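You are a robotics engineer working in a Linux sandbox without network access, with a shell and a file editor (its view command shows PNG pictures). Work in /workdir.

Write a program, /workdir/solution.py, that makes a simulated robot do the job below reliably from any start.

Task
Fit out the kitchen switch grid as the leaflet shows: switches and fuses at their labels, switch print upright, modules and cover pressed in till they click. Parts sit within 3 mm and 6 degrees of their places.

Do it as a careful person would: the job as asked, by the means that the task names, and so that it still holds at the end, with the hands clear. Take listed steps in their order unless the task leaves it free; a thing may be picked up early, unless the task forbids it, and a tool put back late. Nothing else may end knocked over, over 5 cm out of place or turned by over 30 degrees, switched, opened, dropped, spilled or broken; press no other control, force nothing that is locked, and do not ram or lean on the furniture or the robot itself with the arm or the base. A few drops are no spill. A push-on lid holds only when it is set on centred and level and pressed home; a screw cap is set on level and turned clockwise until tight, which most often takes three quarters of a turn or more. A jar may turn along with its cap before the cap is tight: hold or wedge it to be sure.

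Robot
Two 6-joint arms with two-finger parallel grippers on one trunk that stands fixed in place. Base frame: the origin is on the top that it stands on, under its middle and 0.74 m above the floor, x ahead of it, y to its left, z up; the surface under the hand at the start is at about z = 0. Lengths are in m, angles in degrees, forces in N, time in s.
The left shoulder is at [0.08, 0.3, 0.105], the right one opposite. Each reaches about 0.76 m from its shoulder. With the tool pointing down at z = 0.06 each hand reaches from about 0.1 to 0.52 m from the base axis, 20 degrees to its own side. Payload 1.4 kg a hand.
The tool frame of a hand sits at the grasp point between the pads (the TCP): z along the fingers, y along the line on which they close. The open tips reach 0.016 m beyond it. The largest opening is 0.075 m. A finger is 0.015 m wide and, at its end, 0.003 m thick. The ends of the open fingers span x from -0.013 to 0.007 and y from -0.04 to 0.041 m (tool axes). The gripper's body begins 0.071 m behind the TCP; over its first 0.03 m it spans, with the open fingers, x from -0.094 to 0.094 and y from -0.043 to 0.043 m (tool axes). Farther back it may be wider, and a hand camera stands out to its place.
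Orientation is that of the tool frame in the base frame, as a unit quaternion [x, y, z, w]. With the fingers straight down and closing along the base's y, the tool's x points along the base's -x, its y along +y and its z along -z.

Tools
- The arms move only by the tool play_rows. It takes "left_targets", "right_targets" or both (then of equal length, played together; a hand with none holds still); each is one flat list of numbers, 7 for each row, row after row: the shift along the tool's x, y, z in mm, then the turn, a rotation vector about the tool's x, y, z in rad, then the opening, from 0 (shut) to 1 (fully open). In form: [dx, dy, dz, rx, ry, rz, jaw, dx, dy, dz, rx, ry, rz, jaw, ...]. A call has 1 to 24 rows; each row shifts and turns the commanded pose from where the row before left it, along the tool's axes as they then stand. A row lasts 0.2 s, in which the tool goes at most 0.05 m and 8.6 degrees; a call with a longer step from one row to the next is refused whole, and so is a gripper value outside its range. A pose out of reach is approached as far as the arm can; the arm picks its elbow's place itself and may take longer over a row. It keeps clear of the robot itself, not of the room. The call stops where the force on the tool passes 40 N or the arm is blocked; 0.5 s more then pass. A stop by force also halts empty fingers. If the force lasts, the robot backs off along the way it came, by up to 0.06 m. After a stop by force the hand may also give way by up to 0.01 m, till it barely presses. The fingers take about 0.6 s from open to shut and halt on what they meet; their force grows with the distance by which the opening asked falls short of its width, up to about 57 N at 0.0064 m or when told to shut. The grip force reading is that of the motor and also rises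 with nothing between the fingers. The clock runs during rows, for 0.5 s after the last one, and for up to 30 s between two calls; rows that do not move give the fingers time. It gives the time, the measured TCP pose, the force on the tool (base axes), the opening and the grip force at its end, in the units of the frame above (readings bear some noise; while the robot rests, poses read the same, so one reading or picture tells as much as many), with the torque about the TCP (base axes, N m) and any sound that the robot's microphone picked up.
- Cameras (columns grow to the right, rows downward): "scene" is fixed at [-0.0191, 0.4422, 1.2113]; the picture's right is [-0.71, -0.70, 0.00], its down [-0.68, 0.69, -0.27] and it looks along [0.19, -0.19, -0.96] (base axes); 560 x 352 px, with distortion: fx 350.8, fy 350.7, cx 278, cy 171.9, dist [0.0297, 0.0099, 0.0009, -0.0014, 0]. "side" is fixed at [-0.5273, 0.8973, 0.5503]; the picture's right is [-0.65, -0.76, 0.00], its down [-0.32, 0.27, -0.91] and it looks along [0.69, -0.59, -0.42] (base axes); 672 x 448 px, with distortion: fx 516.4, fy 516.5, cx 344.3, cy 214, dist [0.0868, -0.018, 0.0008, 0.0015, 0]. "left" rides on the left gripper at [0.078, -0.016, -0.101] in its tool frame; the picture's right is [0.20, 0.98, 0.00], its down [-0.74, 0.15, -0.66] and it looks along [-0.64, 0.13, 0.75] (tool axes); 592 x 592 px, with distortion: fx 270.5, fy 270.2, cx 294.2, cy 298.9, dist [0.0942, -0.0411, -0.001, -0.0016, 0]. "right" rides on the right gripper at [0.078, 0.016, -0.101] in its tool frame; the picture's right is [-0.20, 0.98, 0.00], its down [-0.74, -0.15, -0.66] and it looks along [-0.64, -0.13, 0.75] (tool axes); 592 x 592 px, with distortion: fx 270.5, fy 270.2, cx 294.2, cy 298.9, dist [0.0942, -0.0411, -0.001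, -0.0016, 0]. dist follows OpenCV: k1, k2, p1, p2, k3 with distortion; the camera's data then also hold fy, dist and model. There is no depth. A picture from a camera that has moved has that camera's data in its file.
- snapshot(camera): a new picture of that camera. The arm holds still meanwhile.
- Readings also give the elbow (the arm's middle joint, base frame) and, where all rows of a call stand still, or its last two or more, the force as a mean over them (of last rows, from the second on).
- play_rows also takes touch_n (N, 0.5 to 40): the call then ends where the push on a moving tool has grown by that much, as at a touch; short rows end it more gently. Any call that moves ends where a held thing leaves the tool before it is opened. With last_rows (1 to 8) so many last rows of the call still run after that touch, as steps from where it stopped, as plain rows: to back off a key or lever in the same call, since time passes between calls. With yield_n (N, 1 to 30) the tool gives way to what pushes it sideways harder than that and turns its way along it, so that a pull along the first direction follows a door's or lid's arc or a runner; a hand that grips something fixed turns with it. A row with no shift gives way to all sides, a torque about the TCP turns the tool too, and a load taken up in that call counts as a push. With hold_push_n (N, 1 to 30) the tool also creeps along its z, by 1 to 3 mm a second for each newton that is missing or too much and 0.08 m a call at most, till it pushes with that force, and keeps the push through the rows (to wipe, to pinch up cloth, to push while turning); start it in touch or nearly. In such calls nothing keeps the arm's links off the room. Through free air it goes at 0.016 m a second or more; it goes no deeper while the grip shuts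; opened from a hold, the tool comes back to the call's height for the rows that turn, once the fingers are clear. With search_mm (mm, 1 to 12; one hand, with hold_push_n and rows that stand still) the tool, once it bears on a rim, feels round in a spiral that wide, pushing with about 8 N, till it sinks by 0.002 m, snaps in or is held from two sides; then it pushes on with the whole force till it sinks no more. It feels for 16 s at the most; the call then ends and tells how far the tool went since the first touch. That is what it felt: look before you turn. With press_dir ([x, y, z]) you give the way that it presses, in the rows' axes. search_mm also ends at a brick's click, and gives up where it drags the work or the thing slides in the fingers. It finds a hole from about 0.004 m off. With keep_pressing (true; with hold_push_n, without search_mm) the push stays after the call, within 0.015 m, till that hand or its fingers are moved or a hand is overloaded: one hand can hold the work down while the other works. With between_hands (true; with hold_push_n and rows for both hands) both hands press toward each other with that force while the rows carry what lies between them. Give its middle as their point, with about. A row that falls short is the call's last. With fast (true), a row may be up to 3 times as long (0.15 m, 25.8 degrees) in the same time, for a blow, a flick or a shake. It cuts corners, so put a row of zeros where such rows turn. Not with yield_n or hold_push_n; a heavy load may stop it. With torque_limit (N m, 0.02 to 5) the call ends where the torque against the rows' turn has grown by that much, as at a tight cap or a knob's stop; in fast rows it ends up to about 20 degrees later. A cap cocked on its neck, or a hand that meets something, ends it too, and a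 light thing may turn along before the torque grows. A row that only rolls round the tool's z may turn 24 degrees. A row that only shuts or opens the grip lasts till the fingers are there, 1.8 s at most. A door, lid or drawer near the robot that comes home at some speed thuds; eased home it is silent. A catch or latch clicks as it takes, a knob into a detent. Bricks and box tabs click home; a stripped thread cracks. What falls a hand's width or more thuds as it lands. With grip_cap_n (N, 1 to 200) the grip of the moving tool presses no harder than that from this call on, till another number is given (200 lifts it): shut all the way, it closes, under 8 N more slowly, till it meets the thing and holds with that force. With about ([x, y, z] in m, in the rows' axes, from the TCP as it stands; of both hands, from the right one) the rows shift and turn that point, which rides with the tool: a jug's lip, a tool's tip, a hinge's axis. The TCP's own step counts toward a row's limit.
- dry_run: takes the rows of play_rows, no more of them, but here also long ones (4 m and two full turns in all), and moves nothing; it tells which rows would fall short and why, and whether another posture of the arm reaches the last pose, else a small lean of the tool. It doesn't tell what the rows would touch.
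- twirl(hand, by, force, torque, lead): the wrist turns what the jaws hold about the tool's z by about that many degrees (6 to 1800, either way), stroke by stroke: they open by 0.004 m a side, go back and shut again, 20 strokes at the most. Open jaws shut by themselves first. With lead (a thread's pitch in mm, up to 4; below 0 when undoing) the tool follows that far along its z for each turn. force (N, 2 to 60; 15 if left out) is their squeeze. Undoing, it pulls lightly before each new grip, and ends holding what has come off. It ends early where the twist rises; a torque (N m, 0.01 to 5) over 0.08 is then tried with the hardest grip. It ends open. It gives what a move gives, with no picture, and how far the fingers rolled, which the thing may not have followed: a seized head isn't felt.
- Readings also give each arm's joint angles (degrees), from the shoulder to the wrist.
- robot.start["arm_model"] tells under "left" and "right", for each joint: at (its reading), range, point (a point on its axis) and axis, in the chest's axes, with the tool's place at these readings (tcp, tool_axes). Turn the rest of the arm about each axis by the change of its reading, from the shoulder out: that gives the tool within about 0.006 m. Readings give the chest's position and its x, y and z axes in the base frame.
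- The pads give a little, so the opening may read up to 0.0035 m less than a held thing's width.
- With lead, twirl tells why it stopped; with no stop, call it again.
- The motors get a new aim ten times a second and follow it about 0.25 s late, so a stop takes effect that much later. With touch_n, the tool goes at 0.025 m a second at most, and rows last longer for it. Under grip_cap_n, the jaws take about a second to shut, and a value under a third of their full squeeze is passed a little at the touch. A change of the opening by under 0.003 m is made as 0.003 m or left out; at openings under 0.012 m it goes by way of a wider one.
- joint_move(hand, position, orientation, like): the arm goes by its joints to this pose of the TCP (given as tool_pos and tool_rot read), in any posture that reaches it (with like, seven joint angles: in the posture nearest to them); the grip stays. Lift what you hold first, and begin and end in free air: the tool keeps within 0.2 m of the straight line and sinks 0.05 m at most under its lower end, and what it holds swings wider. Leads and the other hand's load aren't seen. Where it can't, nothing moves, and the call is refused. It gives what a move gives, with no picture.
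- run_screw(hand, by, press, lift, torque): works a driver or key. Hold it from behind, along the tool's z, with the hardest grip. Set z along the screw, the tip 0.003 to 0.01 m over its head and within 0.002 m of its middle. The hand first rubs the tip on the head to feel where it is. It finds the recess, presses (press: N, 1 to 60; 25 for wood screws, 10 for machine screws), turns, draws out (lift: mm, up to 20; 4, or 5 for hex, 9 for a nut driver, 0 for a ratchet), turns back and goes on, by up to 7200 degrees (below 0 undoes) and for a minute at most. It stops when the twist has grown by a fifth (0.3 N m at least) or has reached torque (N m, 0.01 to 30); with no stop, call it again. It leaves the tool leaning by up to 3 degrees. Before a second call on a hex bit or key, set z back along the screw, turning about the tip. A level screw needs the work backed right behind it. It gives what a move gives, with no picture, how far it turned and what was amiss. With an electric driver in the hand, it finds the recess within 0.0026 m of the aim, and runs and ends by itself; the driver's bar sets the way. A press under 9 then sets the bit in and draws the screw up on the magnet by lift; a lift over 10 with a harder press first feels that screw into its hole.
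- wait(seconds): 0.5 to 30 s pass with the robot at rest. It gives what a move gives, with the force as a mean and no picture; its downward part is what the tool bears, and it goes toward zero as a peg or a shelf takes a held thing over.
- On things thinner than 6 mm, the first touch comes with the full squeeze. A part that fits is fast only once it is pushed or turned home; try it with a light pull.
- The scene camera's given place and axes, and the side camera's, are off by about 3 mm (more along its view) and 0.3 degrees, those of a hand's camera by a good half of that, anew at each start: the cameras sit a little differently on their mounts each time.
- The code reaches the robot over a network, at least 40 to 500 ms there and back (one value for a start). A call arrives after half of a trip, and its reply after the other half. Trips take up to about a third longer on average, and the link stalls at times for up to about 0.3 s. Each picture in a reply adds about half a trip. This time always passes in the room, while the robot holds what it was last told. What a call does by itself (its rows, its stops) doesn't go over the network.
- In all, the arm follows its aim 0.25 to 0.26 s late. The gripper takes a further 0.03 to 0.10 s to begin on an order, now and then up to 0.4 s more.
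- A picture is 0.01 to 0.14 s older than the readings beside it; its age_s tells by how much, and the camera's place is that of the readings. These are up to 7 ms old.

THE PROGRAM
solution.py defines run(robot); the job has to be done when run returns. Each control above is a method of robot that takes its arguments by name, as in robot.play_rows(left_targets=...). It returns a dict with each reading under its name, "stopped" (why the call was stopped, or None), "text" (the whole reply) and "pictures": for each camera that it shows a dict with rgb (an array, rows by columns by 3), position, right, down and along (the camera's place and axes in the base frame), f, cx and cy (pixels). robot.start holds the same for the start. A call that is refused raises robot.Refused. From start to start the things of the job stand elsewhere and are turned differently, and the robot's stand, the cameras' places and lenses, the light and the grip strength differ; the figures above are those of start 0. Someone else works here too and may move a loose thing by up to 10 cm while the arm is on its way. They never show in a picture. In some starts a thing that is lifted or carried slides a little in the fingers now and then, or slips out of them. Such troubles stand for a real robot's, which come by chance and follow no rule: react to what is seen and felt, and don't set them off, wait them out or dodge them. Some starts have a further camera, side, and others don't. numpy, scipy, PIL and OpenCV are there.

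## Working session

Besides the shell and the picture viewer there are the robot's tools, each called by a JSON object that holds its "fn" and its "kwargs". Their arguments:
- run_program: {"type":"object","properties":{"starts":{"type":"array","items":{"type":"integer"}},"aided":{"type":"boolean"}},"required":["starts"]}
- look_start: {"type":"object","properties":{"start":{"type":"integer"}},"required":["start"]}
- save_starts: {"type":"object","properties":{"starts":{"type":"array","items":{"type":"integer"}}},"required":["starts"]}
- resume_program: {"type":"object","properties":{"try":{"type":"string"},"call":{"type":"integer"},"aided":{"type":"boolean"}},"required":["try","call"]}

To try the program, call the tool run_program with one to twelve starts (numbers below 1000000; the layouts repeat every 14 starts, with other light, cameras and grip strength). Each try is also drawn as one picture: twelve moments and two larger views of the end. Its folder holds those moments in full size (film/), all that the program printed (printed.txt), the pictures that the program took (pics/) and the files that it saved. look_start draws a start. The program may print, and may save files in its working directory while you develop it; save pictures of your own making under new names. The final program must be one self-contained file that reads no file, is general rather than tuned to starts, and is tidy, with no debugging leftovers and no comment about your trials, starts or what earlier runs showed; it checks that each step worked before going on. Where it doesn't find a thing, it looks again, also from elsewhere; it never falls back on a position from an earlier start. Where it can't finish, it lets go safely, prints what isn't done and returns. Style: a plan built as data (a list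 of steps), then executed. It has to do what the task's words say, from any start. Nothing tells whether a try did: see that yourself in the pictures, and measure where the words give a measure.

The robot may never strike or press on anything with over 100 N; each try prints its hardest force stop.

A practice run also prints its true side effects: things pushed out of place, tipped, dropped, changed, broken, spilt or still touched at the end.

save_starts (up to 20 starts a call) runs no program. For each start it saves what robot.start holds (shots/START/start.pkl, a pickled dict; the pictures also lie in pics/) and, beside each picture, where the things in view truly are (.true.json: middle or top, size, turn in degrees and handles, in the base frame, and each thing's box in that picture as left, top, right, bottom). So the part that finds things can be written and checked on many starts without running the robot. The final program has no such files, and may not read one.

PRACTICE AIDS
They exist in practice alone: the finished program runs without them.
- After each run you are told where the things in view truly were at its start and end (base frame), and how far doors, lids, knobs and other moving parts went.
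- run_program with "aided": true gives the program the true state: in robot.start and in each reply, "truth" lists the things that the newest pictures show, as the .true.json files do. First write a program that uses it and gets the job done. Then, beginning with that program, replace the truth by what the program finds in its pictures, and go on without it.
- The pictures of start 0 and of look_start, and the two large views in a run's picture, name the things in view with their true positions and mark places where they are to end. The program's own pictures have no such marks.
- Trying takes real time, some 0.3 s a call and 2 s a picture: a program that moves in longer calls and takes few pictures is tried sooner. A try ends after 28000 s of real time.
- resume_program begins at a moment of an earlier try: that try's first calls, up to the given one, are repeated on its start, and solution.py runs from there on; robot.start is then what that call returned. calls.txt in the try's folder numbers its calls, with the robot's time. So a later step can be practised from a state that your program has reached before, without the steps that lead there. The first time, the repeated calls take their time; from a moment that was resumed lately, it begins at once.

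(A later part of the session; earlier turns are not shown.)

```bash
cd /workdir; cat parts/50_*.py parts/60_*.py
```

```text
# ---------------------------------------------------------------- an arm

AXES = np.array([(0, 0, 1), (0, 1, 0), (0, 1, 0), (0, 1, 0), (1, 0, 0), (0, 0, 1)], float)
SQUARE = np.array([0, 0, 90, 90, 90, 0]) * DEG    # readings with upper arm upright, forearm level, tool down
STIFFNESS = np.array([80, 80, 80, 10, 10, 10.0])  # of the joints, N m a radian
FRICTION = np.array([0.25, 0.45, 0.45, 0.3, 0.3, 0.3]) * DEG
PLAY = np.array([0.15, 0, 0, 0, 0.05, 0.04]) * DEG  # of the joints that no weight holds to one side
WIDEST = 0.075
FINGERTIPS = np.array(ring(6, 40, 16)) * MM
GRIPPER_BALLS = np.array([(0, 0, -6, 23), (-36, 0, -50, 83), (86, 0, -82, 25)]) * MM    # as the robot guards itself
GRIPPER_BODY = np.vstack([lattice((-78, -43, -8), np.linspace(-88, 88, 9), -62), lattice(-86, (-35, 0, 35), (-100, -150)),
                          lattice((60, 98), (-36, 0, 36), (-85, -125))]) * MM


def chain(axes, points, angles):
    """The motions of an arm's base and links when its joints are turned by these angles."""
    frames = [np.eye(4)]
    for axis, point, angle in zip(axes, points, angles):
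        R = rot(axis * angle)
        frames.append(frames[-1] @ pose(R, point - R @ point))
    return frames


class Linkage:
    """An arm's geometry. Its angles q count from the square posture, about AXES."""

    def __init__(self, start, hand):
        model = start["arm_model"][hand]
        chest = pose(np.array(start["chest axes"]).T, start["chest position"])
        self.used = [k for k, axis in enumerate(model["axis"]) if any(axis)]
        axes = np.array(model["axis"])[self.used] @ chest[:3, :3].T
        axes /= np.linalg.norm(axes, axis=1, keepdims=True)
        points = move(chest, np.array(model["point"])[self.used])
        frames = chain(axes, points, SQUARE - np.array(model["at"])[self.used] * DEG)
        self.points = np.array([move(T, p) for T, p in zip(frames, points)])
        self.signs = np.sign([T[:3, :3] @ a @ b for T, a, b in zip(frames, axes, AXES)])
        self.home = pose(np.diag([-1, 1, -1]), move(frames[-1] @ chest, model["tcp"]))
        self.low, self.high = np.sort(self.signs * (np.array(model["range"])[self.used].T * DEG - SQUARE), axis=0)
        self.base = self.points[0] * (1, 1, 0)
        self.wrist = np.array([self.points[5, 0], self.base[1], self.points[4, 2]])

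    def angles(self, readings):
        return self.signs * (np.array(readings)[self.used] * DEG - SQUARE)

    def frames(self, q):
        return chain(AXES, self.points, q)

    def forward(self, q):
        return self.frames(q)[-1] @ self.home

    def screws(self, q):
        """The twist of the tool, about the base frame's origin, for a turn of each joint."""
        return np.array([adjoint(T) @ np.r_[skew(p) @ a, a] for T, p, a in zip(self.frames(q), self.points, AXES)]).T

    def torques(self, q, point, force):
        return np.r_[force, skew(point) @ force] @ self.screws(q)

    def weight(self, q):
        """Roughly what gravity loads each joint with."""
        frames, p = self.frames(q), self.points
        masses = ((0, p[0]), (1.2, (p[1] + p[2]) / 2), (1.0, (p[2] + p[3]) / 2), (0.45, p[4]), (0.4, p[5]),
                  (0.7, move(self.home, (0.005, 0, -0.1))))
        loads = np.array([9.81 * m * np.r_[0, 0, -1, -y, x, 0]
                          for m, (x, y, _) in ((m, move(T, at)) for T, (m, at) in zip(frames[1:], masses))])
        return (np.cumsum(loads[::-1], 0)[::-1] * self.screws(q).T).sum(1)

    def inverse(self, T):
        """The angles, elbow up, for a pose of the tool; None beyond its reach."""
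        motion = T @ inv(self.home)
        x, y, z = move(motion, self.wrist) - self.base
        yaw = np.arctan2(y, x)
        R = rot((0, 0, -yaw)) @ motion[:3, :3]
        pitch, side, roll = np.arctan2(R[0, 2], R[2, 2]), -np.arcsin(R[1, 2]), np.arctan2(R[1, 0], R[1, 1])
        shoulder, elbow, knuckle, wrist = ((p - self.base) @ (1, 0, 1j) for p in (*self.points[1:4], self.wrist))
        upper, fore = elbow - shoulder, knuckle - elbow
        span = np.hypot(x, y) + 1j * z - (wrist - knuckle) * np.exp(-1j * pitch) - shoulder
        cosine = (abs(span) ** 2 - abs(upper) ** 2 - abs(fore) ** 2) / (2 * abs(upper * fore))
        if abs(cosine) > 0.985:
            return None
        bend = np.arccos(cosine) - np.angle(upper / fore)
        lift = np.angle((upper + fore * np.exp(-1j * bend)) / span)
        return np.array([yaw, lift, bend, pitch - lift - bend, side, roll])

    def rods(self, q):
        """The arm as rods: both ends and a radius each."""
        frames = self.frames(q)
        shoulder, elbow, knuckle = (move(frames[k], self.points[k]) for k in (1, 2, 3))
        tool = frames[-1] @ self.home
        return [(self.base, shoulder, 0.045), (shoulder, elbow, 0.04), (elbow, knuckle, 0.04),
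                (knuckle, move(tool, (-0.044, 0, -0.1)), 0.05)]


class Arm:
    """Moves an arm whose soft joints trail their aim and truly stand somewhat off their readings."""

    def __init__(self, robot, hand):
        self.robot, self.hand = robot, hand
        self.links = Linkage(robot.start, hand)
        self.errors = np.zeros(24)    # six each: joints' offsets, their sag for each N m, the base's and the tool's pose
        self.lag = np.array([-FRICTION, FRICTION])
        self.jaw, self.clicks = 1.0, 0
        self.adrift, self.busy, self.calibrated = True, True, False
        self.outline = FINGERTIPS     # with the corners of what it holds, in the tool's frame
        self.parked = np.array([0.25 * np.sign(self.links.base[1]), -0.25, 0.1, -0.9, 0, 0])
        self.q = self.links.angles(robot.start[hand + "_joint angles"])
        self.read(robot.start)
        self.barred = []              # readings that the robot would not take
        self.aim, self.goal, self.slack = self.motors, self.q, np.zeros(6)
        self.camera_as_read = inv(self.links.forward(self.motors)) @ camera_pose(robot.start["pictures"][hand])
        self.camera = self.camera_as_read

    def read(self, reply):
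        """Takes the readings in; the tool's position refines the joint angles, which are rounded coarsely."""
        q = self.links.angles(reply[self.hand + "_joint angles"])
        place, screws = self.links.forward(q)[:3, 3], self.links.screws(q)
        J = screws[:3] - skew(place) @ screws[3:]
        self.take_up(q + J.T @ np.linalg.solve(J @ J.T + 0.01 * np.eye(3), reply[self.hand + "_tool_pos"] - place))
        self.opening = reply[self.hand + "_opening"]
        self.force = np.array(reply[self.hand + "_contact_force"])

    def take_up(self, motors):
        self.motors, self.q = motors, np.clip(self.q, motors - PLAY, motors + PLAY)

    def error_terms(self, q):
        """The twist of the tool, about the base frame's origin, that each of the errors makes."""
        screws = self.links.screws(q)
        return np.hstack([screws, screws * self.links.weight(q), adjoint(shift(*self.links.base)), adjoint(self.tool(q))])

    def faults(self, q):
        """What the errors add to the joints' angles, before the arm and after it."""
        offsets, sag, base, tool = self.errors.reshape(4, 6)
        foot = shift(*self.links.base)
        return offsets + sag * self.links.weight(q), foot @ twist(base) @ inv(foot), twist(tool)

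    def tool(self, q=None):
        """Where the tool truly is at these readings."""
        q = self.q if q is None else q
        angles, before, after = self.faults(q)
        return before @ self.links.forward(q + angles) @ after

    def solve(self, T):
        """The readings at which the tool truly is at T; None beyond its reach."""
        _, before, after = self.faults(self.q)
        q = self.links.inverse(inv(before) @ T @ inv(after))
        return None if q is None else q - self.faults(q - self.errors[:6])[0]

    def snap(self):
        picture = self.robot.snapshot(camera=self.hand)["pictures"][self.hand]
        q = self.links.inverse(camera_pose(picture) @ inv(self.camera_as_read))
        self.take_up(self.motors if q is None else q)
        view = View(picture, self.tool() @ self.camera, draw_fingers(self.opening).placed(inv(self.camera)))
        view.q = self.q
        return view

    def rows(self, path):
        poses = [self.links.forward(q) for q in path]
        return [np.r_[untwist(inv(a) @ b) / (MM, MM, MM, 1, 1, 1), self.jaw] for a, b in zip(poses, poses[1:])]

    def accepts(self, way, stops):
        """Whether the robot would go along a way and then to each of these readings."""
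        way = way[::-1][::len(way) // (24 - len(stops)) + 1][::-1]
        rows = self.rows([self.aim] + way + stops)
        return "fall short" not in self.robot.dry_run(**{self.hand + "_targets": np.ravel(rows).tolist()})["text"]

    def play(self, aims, **options):
        """Sends the joints' aims as rows, as finely cut as rows must be."""
        rows, last = [], self.aim
        for aim in aims:
            distance, angle = apart(self.links.forward(last), self.links.forward(aim))
            count = int(max(distance / 0.035, angle / (6.5 * DEG), np.abs(aim - last).max() / (7 * DEG))) + 1
            rows += self.rows(np.linspace(last, aim, count + 1))
            last = aim
        for first in range(0, len(rows), 24):
            reply = self.robot.play_rows(**{self.hand + "_targets": np.ravel(rows[first:first + 24]).tolist()}, **options)
            self.read(reply)
            self.clicks += any(sound in str(reply.get("heard")) for sound in ("snap", "click"))
            if reply["stopped"] or "out of reach" in reply["text"]:
                if not reply["stopped"]:
                    self.barred.append(last)
                self.aim, self.goal, self.slack, self.adrift = self.motors, self.q, np.zeros(6), True
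                raise Trouble(reply["stopped"] or "the arm fell short")
        self.aim = last

    def follow(self, path, push=None):
        """Goes through these readings, leading each joint by its friction; push adds torques to each step."""
        aims = []
        for q, torque in zip(path, np.zeros(len(path)) if push is None else push):
            self.slack = np.clip(self.slack + 3 * (q - self.goal), *self.lag)
            self.goal = q
            aims.append(np.clip(q + self.slack + torque / STIFFNESS, self.links.low, self.links.high))
        self.play(aims)

    def take_stock(self):
        """After a move in free air: learns how far each joint trailed, and goes on from where it is."""
        trailed = np.clip(self.aim - self.q, -4 * FRICTION, 4 * FRICTION)
        self.lag += 0.6 * (trailed - self.lag) * (self.lag == self.slack)
        self.lag = self.lag.mean(0) + np.outer((-0.5, 0.5), np.maximum(self.lag[1] - self.lag[0], FRICTION))
        self.goal, self.slack = self.q, trailed

    def line(self, T, step=0.012):
        """Readings along the straight way from the present goal to T."""
        start = self.tool(self.goal)
        distance, angle = apart(start, T)
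        way = untwist(inv(start) @ T)
        path = [self.solve(start @ twist(way * s)) for s in np.linspace(0, 1, int(max(distance / step, angle / 0.1)) + 2)[1:]]
        if any(q is None for q in path):
            raise Trouble("the way leads out of reach")
        return path

    def glide(self, T, step=0.012):
        path = self.line(T, step)
        self.follow(path + path[-1:])
        self.take_stock()

    def settle(self, T, point, within):
        """Creeps up to T until the given point of the tool is level with its place to within so much."""
        for _ in range(7):
            miss = move(self.tool(), point) - move(T, point)
            if np.linalg.norm(miss * (1, 1, 0.5)) < within and apart(self.tool(), T)[1] < 0.7 * DEG:
                return
            self.follow(self.line(T))
            self.take_stock()

    def set_jaws(self, opening):
        self.jaw = float(np.clip(opening / WIDEST, 0, 1))
        self.play([self.aim])

    def anchor(self):
        """Gives the robot an outright aim again, after a stop has left it unknown."""
        T = self.links.forward(self.goal)
        try:
            self.read(self.robot.joint_move(hand=self.hand, position=T[:3, 3].tolist(),
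                                            orientation=Rotation.from_matrix(T[:3, :3]).as_quat().tolist()))
        except self.robot.Refused:
            return
        self.aim, self.slack, self.adrift = self.goal, np.zeros(6), False


# ---------------------------------------------------------------- knowing where things are

UNMODELLED = spread(0.5, 0.5, 0.5, 0.2, 0.2, 0.2)    # of the tool's pose, beyond the joints' errors
ARM_DOUBT = np.r_[np.array([1, 1, 1, 2.2, 2.2, 2.2, 0, 0.12, 0.2, 0.4, 0.4, 0]) * DEG,
                  np.diag(spread(8, 8, 4, 0.6, 0.6, 0)) ** 0.5, np.diag(spread(1.2, 1.2, 1.5, 0.25, 0.25, 0.25)) ** 0.5]
FIRST_DOUBT = np.diag(np.r_[ARM_DOUBT, ARM_DOUBT, 0.008, 0.008, 0.001, 0, 0, 3 * DEG] ** 2)
GOOD_FIT = 0.3
CRUISE = 0.085                                       # what a travelling hand and its load stay above
GRID_PAINT = [
    ("black", np.array([((k - 2.5) * PITCH + dx, side * y, 0) for k in range(6) for dx in (-5, 5)
                        for side in (-1, 1) for y in (24, 34, 44)]) * MM),
    ("light", np.array([(side * x, y, 0) for side in (-1, 1) for x in (82, 96) for y in range(-60, 61, 15)]
                      + [(x, side * 62, 0) for side in (-1, 1) for x in range(-75, 76, 15)]) * MM),
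    ("wood", np.array([(side * 112, y, -30) for side in (-1, 1) for y in range(-60, 61, 15)]
                      + [(x, side * 82, -30) for side in (-1, 1) for x in range(-75, 76, 15)]) * MM),
]


def paint_match(view, W):
    """How well the least well matched of the empty grid's colours shows, with the grid at W."""
    shares = []
    for colour, points in GRID_PAINT:
        seen = move(inv(view.T) @ W, points)
        seen = seen[view.sees(seen) & ~hidden(points, move(inv(W), view.T[:3, 3]), GRID.shape.solids, -0.5 * MM)]
        shares.append(view.likeness(sample(view.image, view.pixels(seen)), colour).sum() / (len(seen) + 8) if len(seen) else 0)
    return min(shares)


def gap(points, a, b):
    """Distances of the points from the line between a and b."""
    along = np.clip((points - a) @ (b - a) / ((b - a) @ (b - a)), 0, 1)
    return np.linalg.norm(points - a - np.outer(along, b - a), axis=1)


class Bench:
    """The arms, the grid with what is fitted in it, and one filter for the arms' errors and the grid's pose."""

    def __init__(self, robot):
        self.robot = robot
        self.arms = [Arm(robot, hand) for hand in ("left", "right")]
        self.cov = FIRST_DOUBT.copy()
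        self.grid, self.assembly, self.main = None, GRID.shape, None

    def other(self, arm):
        return self.arms[1 - self.arms.index(arm)]

    def scene(self, picture=None):
        """A view of the fixed camera, with the robot's own parts as blockers."""
        view = View(picture or self.robot.snapshot(camera="scene")["pictures"]["scene"])
        rods = [(np.zeros(3), np.array([0, 0, 0.05]), 0.05), (np.zeros(3), np.array([0, 0, 0.9]), 0.025)]
        for arm in self.arms:
            rods += arm.links.rods(arm.q) + [(*move(arm.tool(), [(-0.03, y, -0.07), (0.03, 0, -0.08)]), 0.05)
                                             for y in (-0.03, 0.03)]
            rods.append((arm.links.base + (-0.01, -0.08, 0), arm.links.base + (-0.01, 0.08, 0), 0.045))
        view.blockers = [rod(*r) @ view.T for r in rods]
        return view

    def measure(self, arm, view, shape, W=None, doubt=0, good=GOOD_FIT, **search):
        """Fits a shape that is expected at W (None: the grid) and learns from it. Gives the pose as this
        arm sees it from here, or None."""
        own = slice(24 * self.arms.index(arm), 24 * self.arms.index(arm) + 24)
        H = np.zeros((6, len(self.cov)))
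        if W is None:
            W, H[:, -6:] = self.grid, np.eye(6)
        H[:, own] = -adjoint(inv(W)) @ arm.error_terms(view.q)
        view.T = arm.tool(view.q) @ arm.camera
        expected = inv(view.T) @ W
        cov = H @ self.cov @ H.T + doubt + carried(UNMODELLED, inv(W) @ arm.tool(view.q))
        fit = view.track(shape, expected, cov, **search)
        if fit.score < good:
            return None
        gain = self.cov @ H.T @ np.linalg.inv(cov)
        change = gain @ untwist(inv(expected) @ fit.T)
        self.cov -= gain @ (cov - np.linalg.inv(fit.info + np.linalg.inv(cov))) @ gain.T
        self.cov[own, own] += np.diag((0.01 * ARM_DOUBT) ** 2)
        for each, errors in zip(self.arms, change[:-6].reshape(2, 24)):
            each.errors = each.errors + errors
        self.grid = self.grid @ twist(change[-6:])
        view.T = arm.tool(view.q) @ arm.camera
        return view.T @ fit.T

    def clearance(self, arm, q):
        """Roughly how far the gripper stays from the rest of the robot, with the other arm parked."""
        balls, radii = move(arm.tool(q), GRIPPER_BALLS[:, :3]), GRIPPER_BALLS[:, 3]
        other, foot = self.other(arm), arm.links.base
        (_, shoulder, _), (_, elbow, _) = arm.links.rods(q)[:2]
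        rods = [(foot + (0, 0, 0.05), shoulder, 0.032), (shoulder, elbow, 0.015), (np.zeros(3), np.array([0, 0, 0.9]), 0.064)]
        rods += [(each.links.base + (-0.01, -0.072, 0.013), each.links.base + (-0.01, 0.072, 0.013), 0.042) for each in self.arms]
        rods += other.links.rods(other.parked)[:3]
        return min((gap(balls, a, b) - radii - r).min() for a, b, r in rods)

    def allows(self, arm, q, spare=3 * DEG, clearance=-0.015):
        """Whether the arm can take these readings with its gripper clear of the bench, the grid and the robot."""
        if q is None or (q < arm.links.low + spare).any() or (q > arm.links.high - spare).any():
            return False
        if any(np.abs(q - barred).max() < 3 * DEG for barred in arm.barred):
            return False
        return self.room(move(arm.tool(q), GRIPPER_BODY), 0.022).min() > 0.005 and self.clearance(arm, q) > clearance

    def room(self, points, cover):
        """How far the points are from the grid, and from the bench were it covered so high."""
        points, heights = move(inv(self.grid), points), points[:, 2]
        boxes = ((0.1, 0.07, 0), (0.08, 0.055, cover))
        return np.min([heights - cover] + [np.linalg.norm(np.maximum(np.c_[np.abs(points[:, :2]), points[:, 2]] - box, 0), axis=1)
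                                           for box in boxes], 0)

    def raised(self, arm, q):
        """Readings near q at which the hand and its load are at travelling height."""
        high = np.r_[q[0], arm.links.inverse(shift(*arm.links.base + (0.34, 0, 0.15)) @ turn(y=-8 * DEG) @ DOWN)[1:4],
                     q[4] / 2, q[5]]
        for candidate in np.linspace(q, high, 15):
            if move(arm.tool(candidate), arm.outline)[:, 2].min() > CRUISE - MM:
                break
        return candidate

    def lifted(self, arm, q):
        """Readings on the way straight up from q, to travelling height or as far as the arm can."""
        T, path = arm.tool(q), [q]
        rise = CRUISE - move(T, arm.outline)[:, 2].min()
        for z in np.linspace(0, rise, int(rise / 0.015) + 2)[1:] if rise > 0 else ():
            q = arm.solve(shift(z=z) @ T)
            if not self.allows(arm, q, DEG):
                break
            path.append(q)
        return path

    def route(self, arm, goal):
        """Up, over all that lies on the bench, round the robot's column and down to the given readings."""
        if self.other(arm).busy:
            self.park(self.other(arm))
        up, down = self.lifted(arm, arm.goal), self.lifted(arm, goal)[::-1]
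        start, end = up[-1], down[0]
        ways = []
        for corner in ((start + end) / 2, np.r_[end[0], start[1:]], np.r_[start[0], end[1:]]):
            way = [self.raised(arm, q) for a, b in ((start, corner), (corner, end))
                   for q in np.linspace(a, b, int(np.abs(b - a).max() / (6 * DEG)) + 2)[1:]]
            ways.append((min(0.01, *(self.clearance(arm, q) for q in way)), way))
            if ways[-1][0] == 0.01:
                break
        return up[1:] + max(ways, key=lambda option: option[0])[1] + down

    def travel(self, arm, goal):
        if goal is None:
            raise Trouble("the way leads out of reach")
        path, arm.busy = self.route(arm, goal), True
        arm.follow(path + [goal])
        if arm.adrift:
            arm.anchor()
        arm.take_stock()

    def park(self, arm):
        arm.busy, other = False, self.other(arm)
        busy, other.busy = other.busy, False
        self.travel(arm, arm.parked)
        arm.busy, other.busy = False, busy

    def viewpoint(self, arm, place, spin=0):
        """Readings at which the hand's camera has the place in view, with the hand spun by so many degrees."""
        x, y = place[:2] - arm.links.base[:2]
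        reach, bearing = np.hypot(x, y), np.arctan2(y, x)
        near = move(shift(*place), ring(0.03, 0.03, 0) + [(0, 0, 0)])
        blockers, best = draw_fingers(WIDEST).solids, (np.inf, None)
        options = itertools.product(np.arange(-0.09, 0.4, 0.03), (0, 0.04, -0.04, 0.08, -0.08), (0, 12, 24, 36))
        for cost, back, aside, lean in sorted((20 * abs(b) + 30 * abs(a) + l / 20, b, a, l) for b, a, l in options):
            T = (shift(*arm.links.base) @ turn(z=bearing) @ shift(reach - back, aside, 0.125) @ turn(y=-lean * DEG)
                 @ turn(z=spin * DEG) @ DOWN)
            if cost < best[0] and T[0, 3] < 0.46 and self.allows(arm, arm.solve(T), clearance=0.015):
                seen = move(inv(T @ arm.camera), near)
                blind = hidden(move(inv(T), near), arm.camera[:3, 3], blockers, 0)
                blind |= (np.abs(seen[:, :2]) > seen[:, 2:]).any(1)
                best = min(best, (cost + 3 * blind.sum(), arm.solve(T)), key=lambda option: option[0])
        return best

    def look(self, arm, place, spin=0):
        goal = self.viewpoint(arm, place, spin)[1]
        if goal is None:
            return None
        arm.jaw = 1.0
        self.travel(arm, goal)
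        return arm.snap()

    def grid_hints(self, view):
        """Poses that the grid may have in this view, the likeliest first."""
        thing = Thing("grid", GRID, "plain")
        poses = [match(view, thing, place, [shift(z=GRID_TOP * MM)], 1, 24)[0].W for _, place in spots(view, thing)[:6]]
        T = inv(view.T)
        poses = [view.T @ view.search(GRID.shape, T @ W, spread(8, 8, 0.1, 0.1, 0.1, 5), GRID_PAINT, (1.5, 1, 1, 1))
                 for W in poses]
        return sorted(poses, key=lambda W: -paint_match(view, W))

    def calibrate(self, arm):
        """Looks at the grid from several sides, which tells the joints' errors; the fingers tell the camera's seat."""
        if arm.calibrated:
            return
        seats, seen = [], 0
        for spin, aside in ((0, 0), (0, 0.06), (50, 0), (95, -0.02), (-50, 0), (-95, 0.02)):
            view = self.look(arm, move(self.grid, (aside, 0.02, 0)), spin)
            if view is None:
                continue
            fingers = draw_fingers(arm.opening)
            fingers.solids, view.blockers = [], []
            fit = view.track(fingers, inv(arm.camera_as_read), spread(3, 2, 3, 0.1, 0.1, 0.1), blurs=(4, 3, 2, 1.5, 1, 1))
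            if fit.score > 0.4:
                seats.append(untwist(fit.T @ arm.camera_as_read))
            view.blockers = draw_fingers(arm.opening).placed(fit.T)
            if seats:
                arm.camera = arm.camera_as_read @ inv(twist(np.median(seats, 0)))
            wide = dict(paint=GRID_PAINT, blurs=(8, 6, 4, 3, 2, 1.5, 1, 1), tries=800) if seen < 3 else {}
            seen += self.measure(arm, view, self.assembly, **wide) is not None
        if seen < 2 or not seats:
            raise Trouble("the grid does not show clearly")
        arm.calibrated = True

    def find_grid(self):
        """Tries the places at which the fixed camera seems to show the grid, till a hand's camera confirms one."""
        for W in self.grid_hints(self.scene(None if self.main else self.robot.start["pictures"]["scene"]))[:2]:
            self.grid, self.cov = W if np.sin(yaw_of(W)) < 0 else W @ FLIP, FIRST_DOUBT.copy()
            self.main = min(self.arms, key=lambda arm: np.linalg.norm(arm.links.base - W[:3, 3]))
            self.main.errors = np.zeros(24)
            with suppress(Trouble):
                return self.calibrate(self.main)
        for arm in self.arms if self.main else ():
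            self.park(arm)
        raise Trouble("the grid is not to be seen")
```

```bash
cd /workdir; cat parts/65_*.py
```

```text
# ---------------------------------------------------------------- finding the loose things

ON_BENCH = spread(3, 3, 1.2, 0.15, 0.15, 6)
CELL = 0.004                                    # of the map of the bench
WORKING_AREA = 0.57                             # to either side of the grid
SURE_UNMARKED = 0.44                            # the least score of a sure fit where no print or pocket backs it

Sighting = namedtuple("Sighting", "view W place sure")


def print_contrast(view, T):
    """How strongly a line of print shows on the raised half of the rocker of a switch at T."""
    lines = rocker(np.linspace(-6, 6, 25), (1, 1.5, 5, 6, 7, 8, 11.5, 12))
    light = view.tones_at(move(T, lines))[:, 0].reshape(8, -1)
    ink = light[2:6] - light[[0, 1, 6, 7]].mean(0)
    return abs(ink.mean()) + ink.std()


def as_printed(view, form, T):
    """Of a standing switch's two poses that look alike but for the print, the one that the print tells."""
    if form is SWITCH and stands(view.T @ T):
        return max((T, T @ FLIP), key=lambda T: print_contrast(view, T))
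    return T


def darker_half(tones):
    """The typical tone of a surface, without its print and glints."""
    return np.median(tones[np.argsort(tones[:, 0])[:len(tones) // 2 + 1]], 0)


def genuine(view, thing, T):
    """Whether what was fitted at T has the thing's own marks: its colour, and a pocket or print on its top."""
    form = thing.form
    face, covered = move(T, form.face), view.outline(form.shape, T, -1) > 0
    seen = view.sees(face)
    if seen.mean() < 0.6 or not covered.any():
        return False
    outline = view.stands_out(form.shape, T, hue(thing))
    if form is CARRIER:
        redness = darker_half(view.tones(view.image[covered]))[1]
        log('  genuine', view.n, thing.name, (view.T @ T)[:3, 3], outline, redness)
        return thing.colour == ("red" if redness > 0.4 else "brown" if redness > 0.03 else "black")
    if not stands(view.T @ T):
        return outline > 0.45
    brightness = darker_half(view.tones_at(face[seen]))[0]
    pocket, rim = (np.median(view.tones_at(move(T, points))[:, 0]) for points in (POCKET, HOLDER.face))
    hollow = pocket - rim < -0.55
    if form is SWITCH:
        ink = print_contrast(view, T)
        shade = hue(thing) != "plain" or (ink - brightness > 0.95) == (thing.colour == "black")
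        return outline > 0.5 and not hollow and ink > 0.14 and shade
    if form is HOLDER:
        return outline > 0.1 and hollow and brightness > -0.4
    return outline > 0.35 and (brightness < -0.25) == (thing.colour == "black")


def squared(form, W):
    """The pose nearest to W in which the thing can rest on a level surface."""
    swings = [swing(W[:3, :3] @ R[2, :3], UP) for R in [np.eye(4), *form.tumbles]]
    return about(move(W, middle(form.shape)), max(swings, key=np.trace)) @ W


def depth_doubt(T, sigma):
    """The covariance of a pose T in a camera's frame whose distance alone is in doubt."""
    ray = np.r_[inv(T)[:3, 3] / np.linalg.norm(T[:3, 3]), 0, 0, 0] * sigma
    return np.outer(ray, ray)


class Finder(Bench):
    """Keeps the views that the hands have had of the bench, and finds things in them."""

    def __init__(self, robot):
        super().__init__(robot)
        self.views = []
        self.upset = False      # whether things may have fallen over
        self.losses = {}        # where each kind of thing has left a hand
        self.misses = Counter()
        self.xs, self.ys = (c + np.arange(-round(h / CELL), round(h / CELL) + 1) * CELL
                            for c, h in zip(BENCH.mean(0), np.ptp(BENCH, axis=0) / 2))
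        self.clutter = np.full((len(self.ys), len(self.xs)), np.nan)

    def look(self, arm, place, spin=0):
        view = super().look(arm, place, spin)
        if view is not None:
            view.arm, view.place, view.spin, view.spent, view.sightings = arm, place, spin, [], {}
            self.views.append(view)
            self.survey(view)
        return view

    def inspect(self, place, spin=0):
        """A view of the place from the arm that suits it best."""
        arm = min(self.arms, key=lambda arm: self.viewpoint(arm, place)[0] + 2 * (not arm.busy) + 2 * (not arm.calibrated))
        if self.viewpoint(arm, place)[1] is None:
            return None
        self.calibrate(arm)
        return self.look(arm, place, spin) or self.look(arm, place)

    def survey(self, view):
        """Notes in the map where this view shows anything but bare wood."""
        flat, seen = view.plan(np.r_[BENCH.mean(0), 0], np.ptp(BENCH, axis=0) / 2, CELL)
        foreign = (view.likeness(flat, "wood") < 0.02) | (np.linalg.norm(edge_field(flat, 1), axis=2) > 0.9)
        seen = cv2.erode(np.uint8(seen & self.cells(view.place, 0.17)), np.ones((5, 5))) > 0
        self.clutter[seen] = foreign[seen]

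    def cells(self, place, size):
        """The cells of the map within a square round the place."""
        return np.outer(np.abs(self.ys - place[1]) < size, np.abs(self.xs - place[0]) < size)

    def bare(self, place, size):
        """Whether only wood has been seen round the place; None while some of it has not been seen."""
        cells = self.cells(place, size)
        if cv2.blur(np.nan_to_num(self.clutter) * cells, (9, 9)).max() > 0.25:
            return False
        return None if np.isnan(self.clutter[cells]).mean() > 0.15 else True

    def crowding(self, points):
        """How many of the points may be in touch with something that stands on the bench."""
        x, y, z = points.T
        taken = self.clutter[np.searchsorted(self.ys[:-1], y), np.searchsorted(self.xs[:-1], x)]
        return np.nan_to_num(taken, nan=0.2) @ np.clip((0.046 - z) / 0.01, 0, 1)

    def on_grid(self, place):
        return (np.abs(move(inv(self.grid), place)[:2]) < (0.1, 0.07)).all()

    def on_bench(self, place):
        """Whether the place is in the working area round the grid, and neither on the grid nor on the robot."""
        feet = any((np.abs(place - arm.links.base - (-0.01, 0, 0))[:2] < (0.042, 0.1)).all() for arm in self.arms)
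        return (abs(place[1] - self.grid[1, 3]) < WORKING_AREA and np.linalg.norm(place[:2]) > 0.05
                and not feet and not self.on_grid(place))

    def hints(self, view, thing, near=None):
        """Places where the thing's colour shows: the clearest first, or those near a point."""
        found = [(score, place) for score, place in spots(view, thing) if self.on_bench(place)]
        if near is None:
            return [place for _, place in found]
        found = [(distance_across(place, near) - 0.1 * score, place) for score, place in found]
        return [place for distance, place in sorted(found, key=lambda spot: spot[0]) if distance < 0.25]

    def recognise(self, view, thing, guesses, least, loose=False):
        """The sighting that the best fit from these rough poses makes, if that is the thing."""
        form, fits = thing.form, []
        for W in guesses:
            T = as_printed(view, form, inv(view.T) @ W)
            fit = view.refine(form.shape, T, T, level(ON_BENCH + spread(0, 0, 2, 1, 1, 0), W) + depth_doubt(T, 0.008 * loose))
            fits.append((fit.score + 0.05 * stands(W), fit))
        best = max(fits, key=lambda option: option[0])[1] if fits else None
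        if best is None or best.score < min(least, 0.36):
            return None
        T = as_printed(view, form, best.T)
        if not genuine(view, thing, T):
            return None
        W = squared(form, view.T @ T)
        log('  sighted', view.n, thing.name, move(W, middle(form.shape)) / MM, round(np.arccos(W[2, 2].clip(-1, 1)) / DEG), best.score)
        return Sighting(view, W, move(W, middle(form.shape)), best.score > least)

    def standing(self, view, thing):
        """Sightings of such things upright."""
        rests = [shift(z=height * MM) for height in thing.form.supports]
        if thing.rating:
            eye = view.T[:3, 3]
            for score, P in prints(view, thing.rating, np.r_[view.place[:2], 0.034], 0.25):
                if score > 0.67 and not self.on_grid(P[:3, 3]):
                    along = [(eye[2] - rest[2, 3] - CAP * MM) / (eye[2] - P[2, 3]) for rest in rests]
                    feet = [(eye + (P[:3, 3] - eye) * s) * (1, 1, 0) for s in along]
                    guesses = [pose(P[:3, :3], foot) @ rest for foot, rest in zip(feet, rests)]
                    yield self.recognise(view, thing, guesses, thing.form.sure)
        else:
            for place in self.hints(view, thing, view.place)[:10]:
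                guesses = [find.W for find in match(view, thing, place, rests, 3) if find.colour > 0.15]
                yield self.recognise(view, thing, guesses, thing.form.sure)

    def any_way_up(self, view, thing, place, least):
        """The sighting of such a thing at a place, however it may have come to lie."""
        shape = thing.form.shape
        rests = [shift(z=height * MM) @ resting(shape, R) for height in (0, TRAY) for R in [np.eye(4), *thing.form.tumbles]]
        guesses = [find.W for find in match(view, thing, place, rests, 2) if find.colour > 0.1]
        return self.recognise(view, thing, guesses, least, loose=True)

    def fallen(self, view, thing):
        for place in self.hints(view, thing, view.place)[:5]:
            yield self.any_way_up(view, thing, place, SURE_UNMARKED)

    def sightings(self, thing):
        """Those of such things that may still be there: upright ones first, and new and central ones."""
        for method, views in ((self.standing, self.views), (self.fallen, self.views[-3:] if self.upset else [])):
            for view in views[::-1]:
                key = thing.name, method.__name__
                if key not in view.sightings:
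                    view.T = view.arm.tool(view.q) @ view.arm.camera
                    view.sightings[key] = sorted(filter(None, method(view, thing)),
                                                 key=lambda each: distance_across(each.place, view.place))
                    view.fields.clear()
                for each in view.sightings[key]:
                    if all(distance_across(each.place, place) > 0.02 for place in view.spent):
                        yield each

    def forget(self, place):
        for view in self.views:
            view.spent.append(place)

    def scene_hints(self, thing):
        for arm in self.arms:
            if arm.busy and self.upset:
                self.park(arm)
        yield from self.hints(self.scene(), thing)[:4 + 2 * self.misses[thing.name]]

    def places_to_look(self, thing):
        """Where it was lost, what the fixed camera hints at and the whole bench; doubtful sightings in between."""
        sweep = [np.array([x, self.grid[1, 3] + y, 0.02]) for y in (-0.18, 0.18, -0.36, 0.36, 0, -0.52, 0.52)
                 for x in (0.14, 0.38)]
        sweep.sort(key=lambda place: max([0] + [k for k, view in enumerate(self.views)
                                                if distance_across(view.place, place) < 0.1]))
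        places, visited = itertools.chain(self.losses.get(thing.name, ()), self.scene_hints(thing), sweep), []
        while True:
            options = itertools.chain((each.place for each in self.sightings(thing)), places)
            visited.append(next((place for place in options
                                 if all(distance_across(place, other) > 0.03 for other in visited)), None))
            if visited[-1] is None:
                return
            yield visited[-1]

    def second_look(self, thing, first):
        """Checks a sighting from another side, which also tells its height and whether it lies askew."""
        form, W = thing.form, first.W
        depth = depth_doubt(inv(first.view.T) @ W, 0.012)
        doubts = [carried(level(doubt, W), shift(*middle(form.shape))) + depth
                  for doubt in (spread(1.5, 1.5, 1, 0.3, 0.3, 4), spread(3, 3, 2, 12, 12, 6))]
        for spin in (80, -80, 40, -40):
            view = self.look(first.view.arm, first.view.place, first.view.spin + spin)
            if view is None:
                continue
            fit = view.track(form.shape, inv(view.T) @ W, doubts[0])
            found = squared(form, view.T @ fit.T)
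            height = lowest(form.shape, found)
            drop = min((support * MM - height for support in (*form.supports, TRAY)), key=abs)
            found = shift(z=drop * (abs(drop) < 0.004)) @ found
            if self.upset:
                askew = view.track(form.shape, inv(view.T) @ W, doubts[1])
                log('  askew', askew.score, untwist(inv(W) @ view.T @ askew.T) / U)
                if askew.score > fit.score + 0.08:
                    fit, found = askew, view.T @ askew.T
            log('  second', view.n, fit.score, height / MM, untwist(inv(W) @ found) / U)
            if fit.score > (0.28 if stands(W) else 0.38):
                return found
        return None

    def confirm(self, thing, sighting):
        """The pose of a thing that was sighted in the middle of the newest view; None if it does not hold."""
        if self.upset:
            least = thing.form.sure if stands(sighting.W) else SURE_UNMARKED
            again = self.any_way_up(sighting.view, thing, sighting.place, least)
            if again is not None and again.sure and not stands(again.W):
                sighting = again
        elif thing.form is not CARRIER:
            view = sighting.view
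            return self.measure(view.arm, view, thing.form.shape, sighting.W, ON_BENCH, good=0.2)
        return self.second_look(thing, sighting)

    def find(self, thing, lead=None):
        """The thing's pose in a new view from close by; lead is where to look first."""
        places, refuted = self.places_to_look(thing), []
        spin = (0, 40, -40, 80, -80)[self.misses[thing.name] % 5]
        fresh = None if lead is None else self.inspect(lead, spin)
        for _ in range(45):
            best = next((each for each in self.sightings(thing)
                         if each.sure and all(distance_across(each.place, place) > 0.02 for place in refuted)), None)
            if best is None:
                place = next(places, None)
                if place is None:
                    break
                fresh = self.inspect(place, spin)
            elif best.view is fresh and distance_across(best.place, fresh.place) < 0.04:
                W = self.confirm(thing, best)
                if W is not None:
                    return W
                refuted.append(best.place)
            else:
                self.forget(best.place)
                fresh = self.inspect(best.place, spin)
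        self.misses[thing.name] += 1
        raise Trouble(f"the {thing.name} is not to be seen")
```

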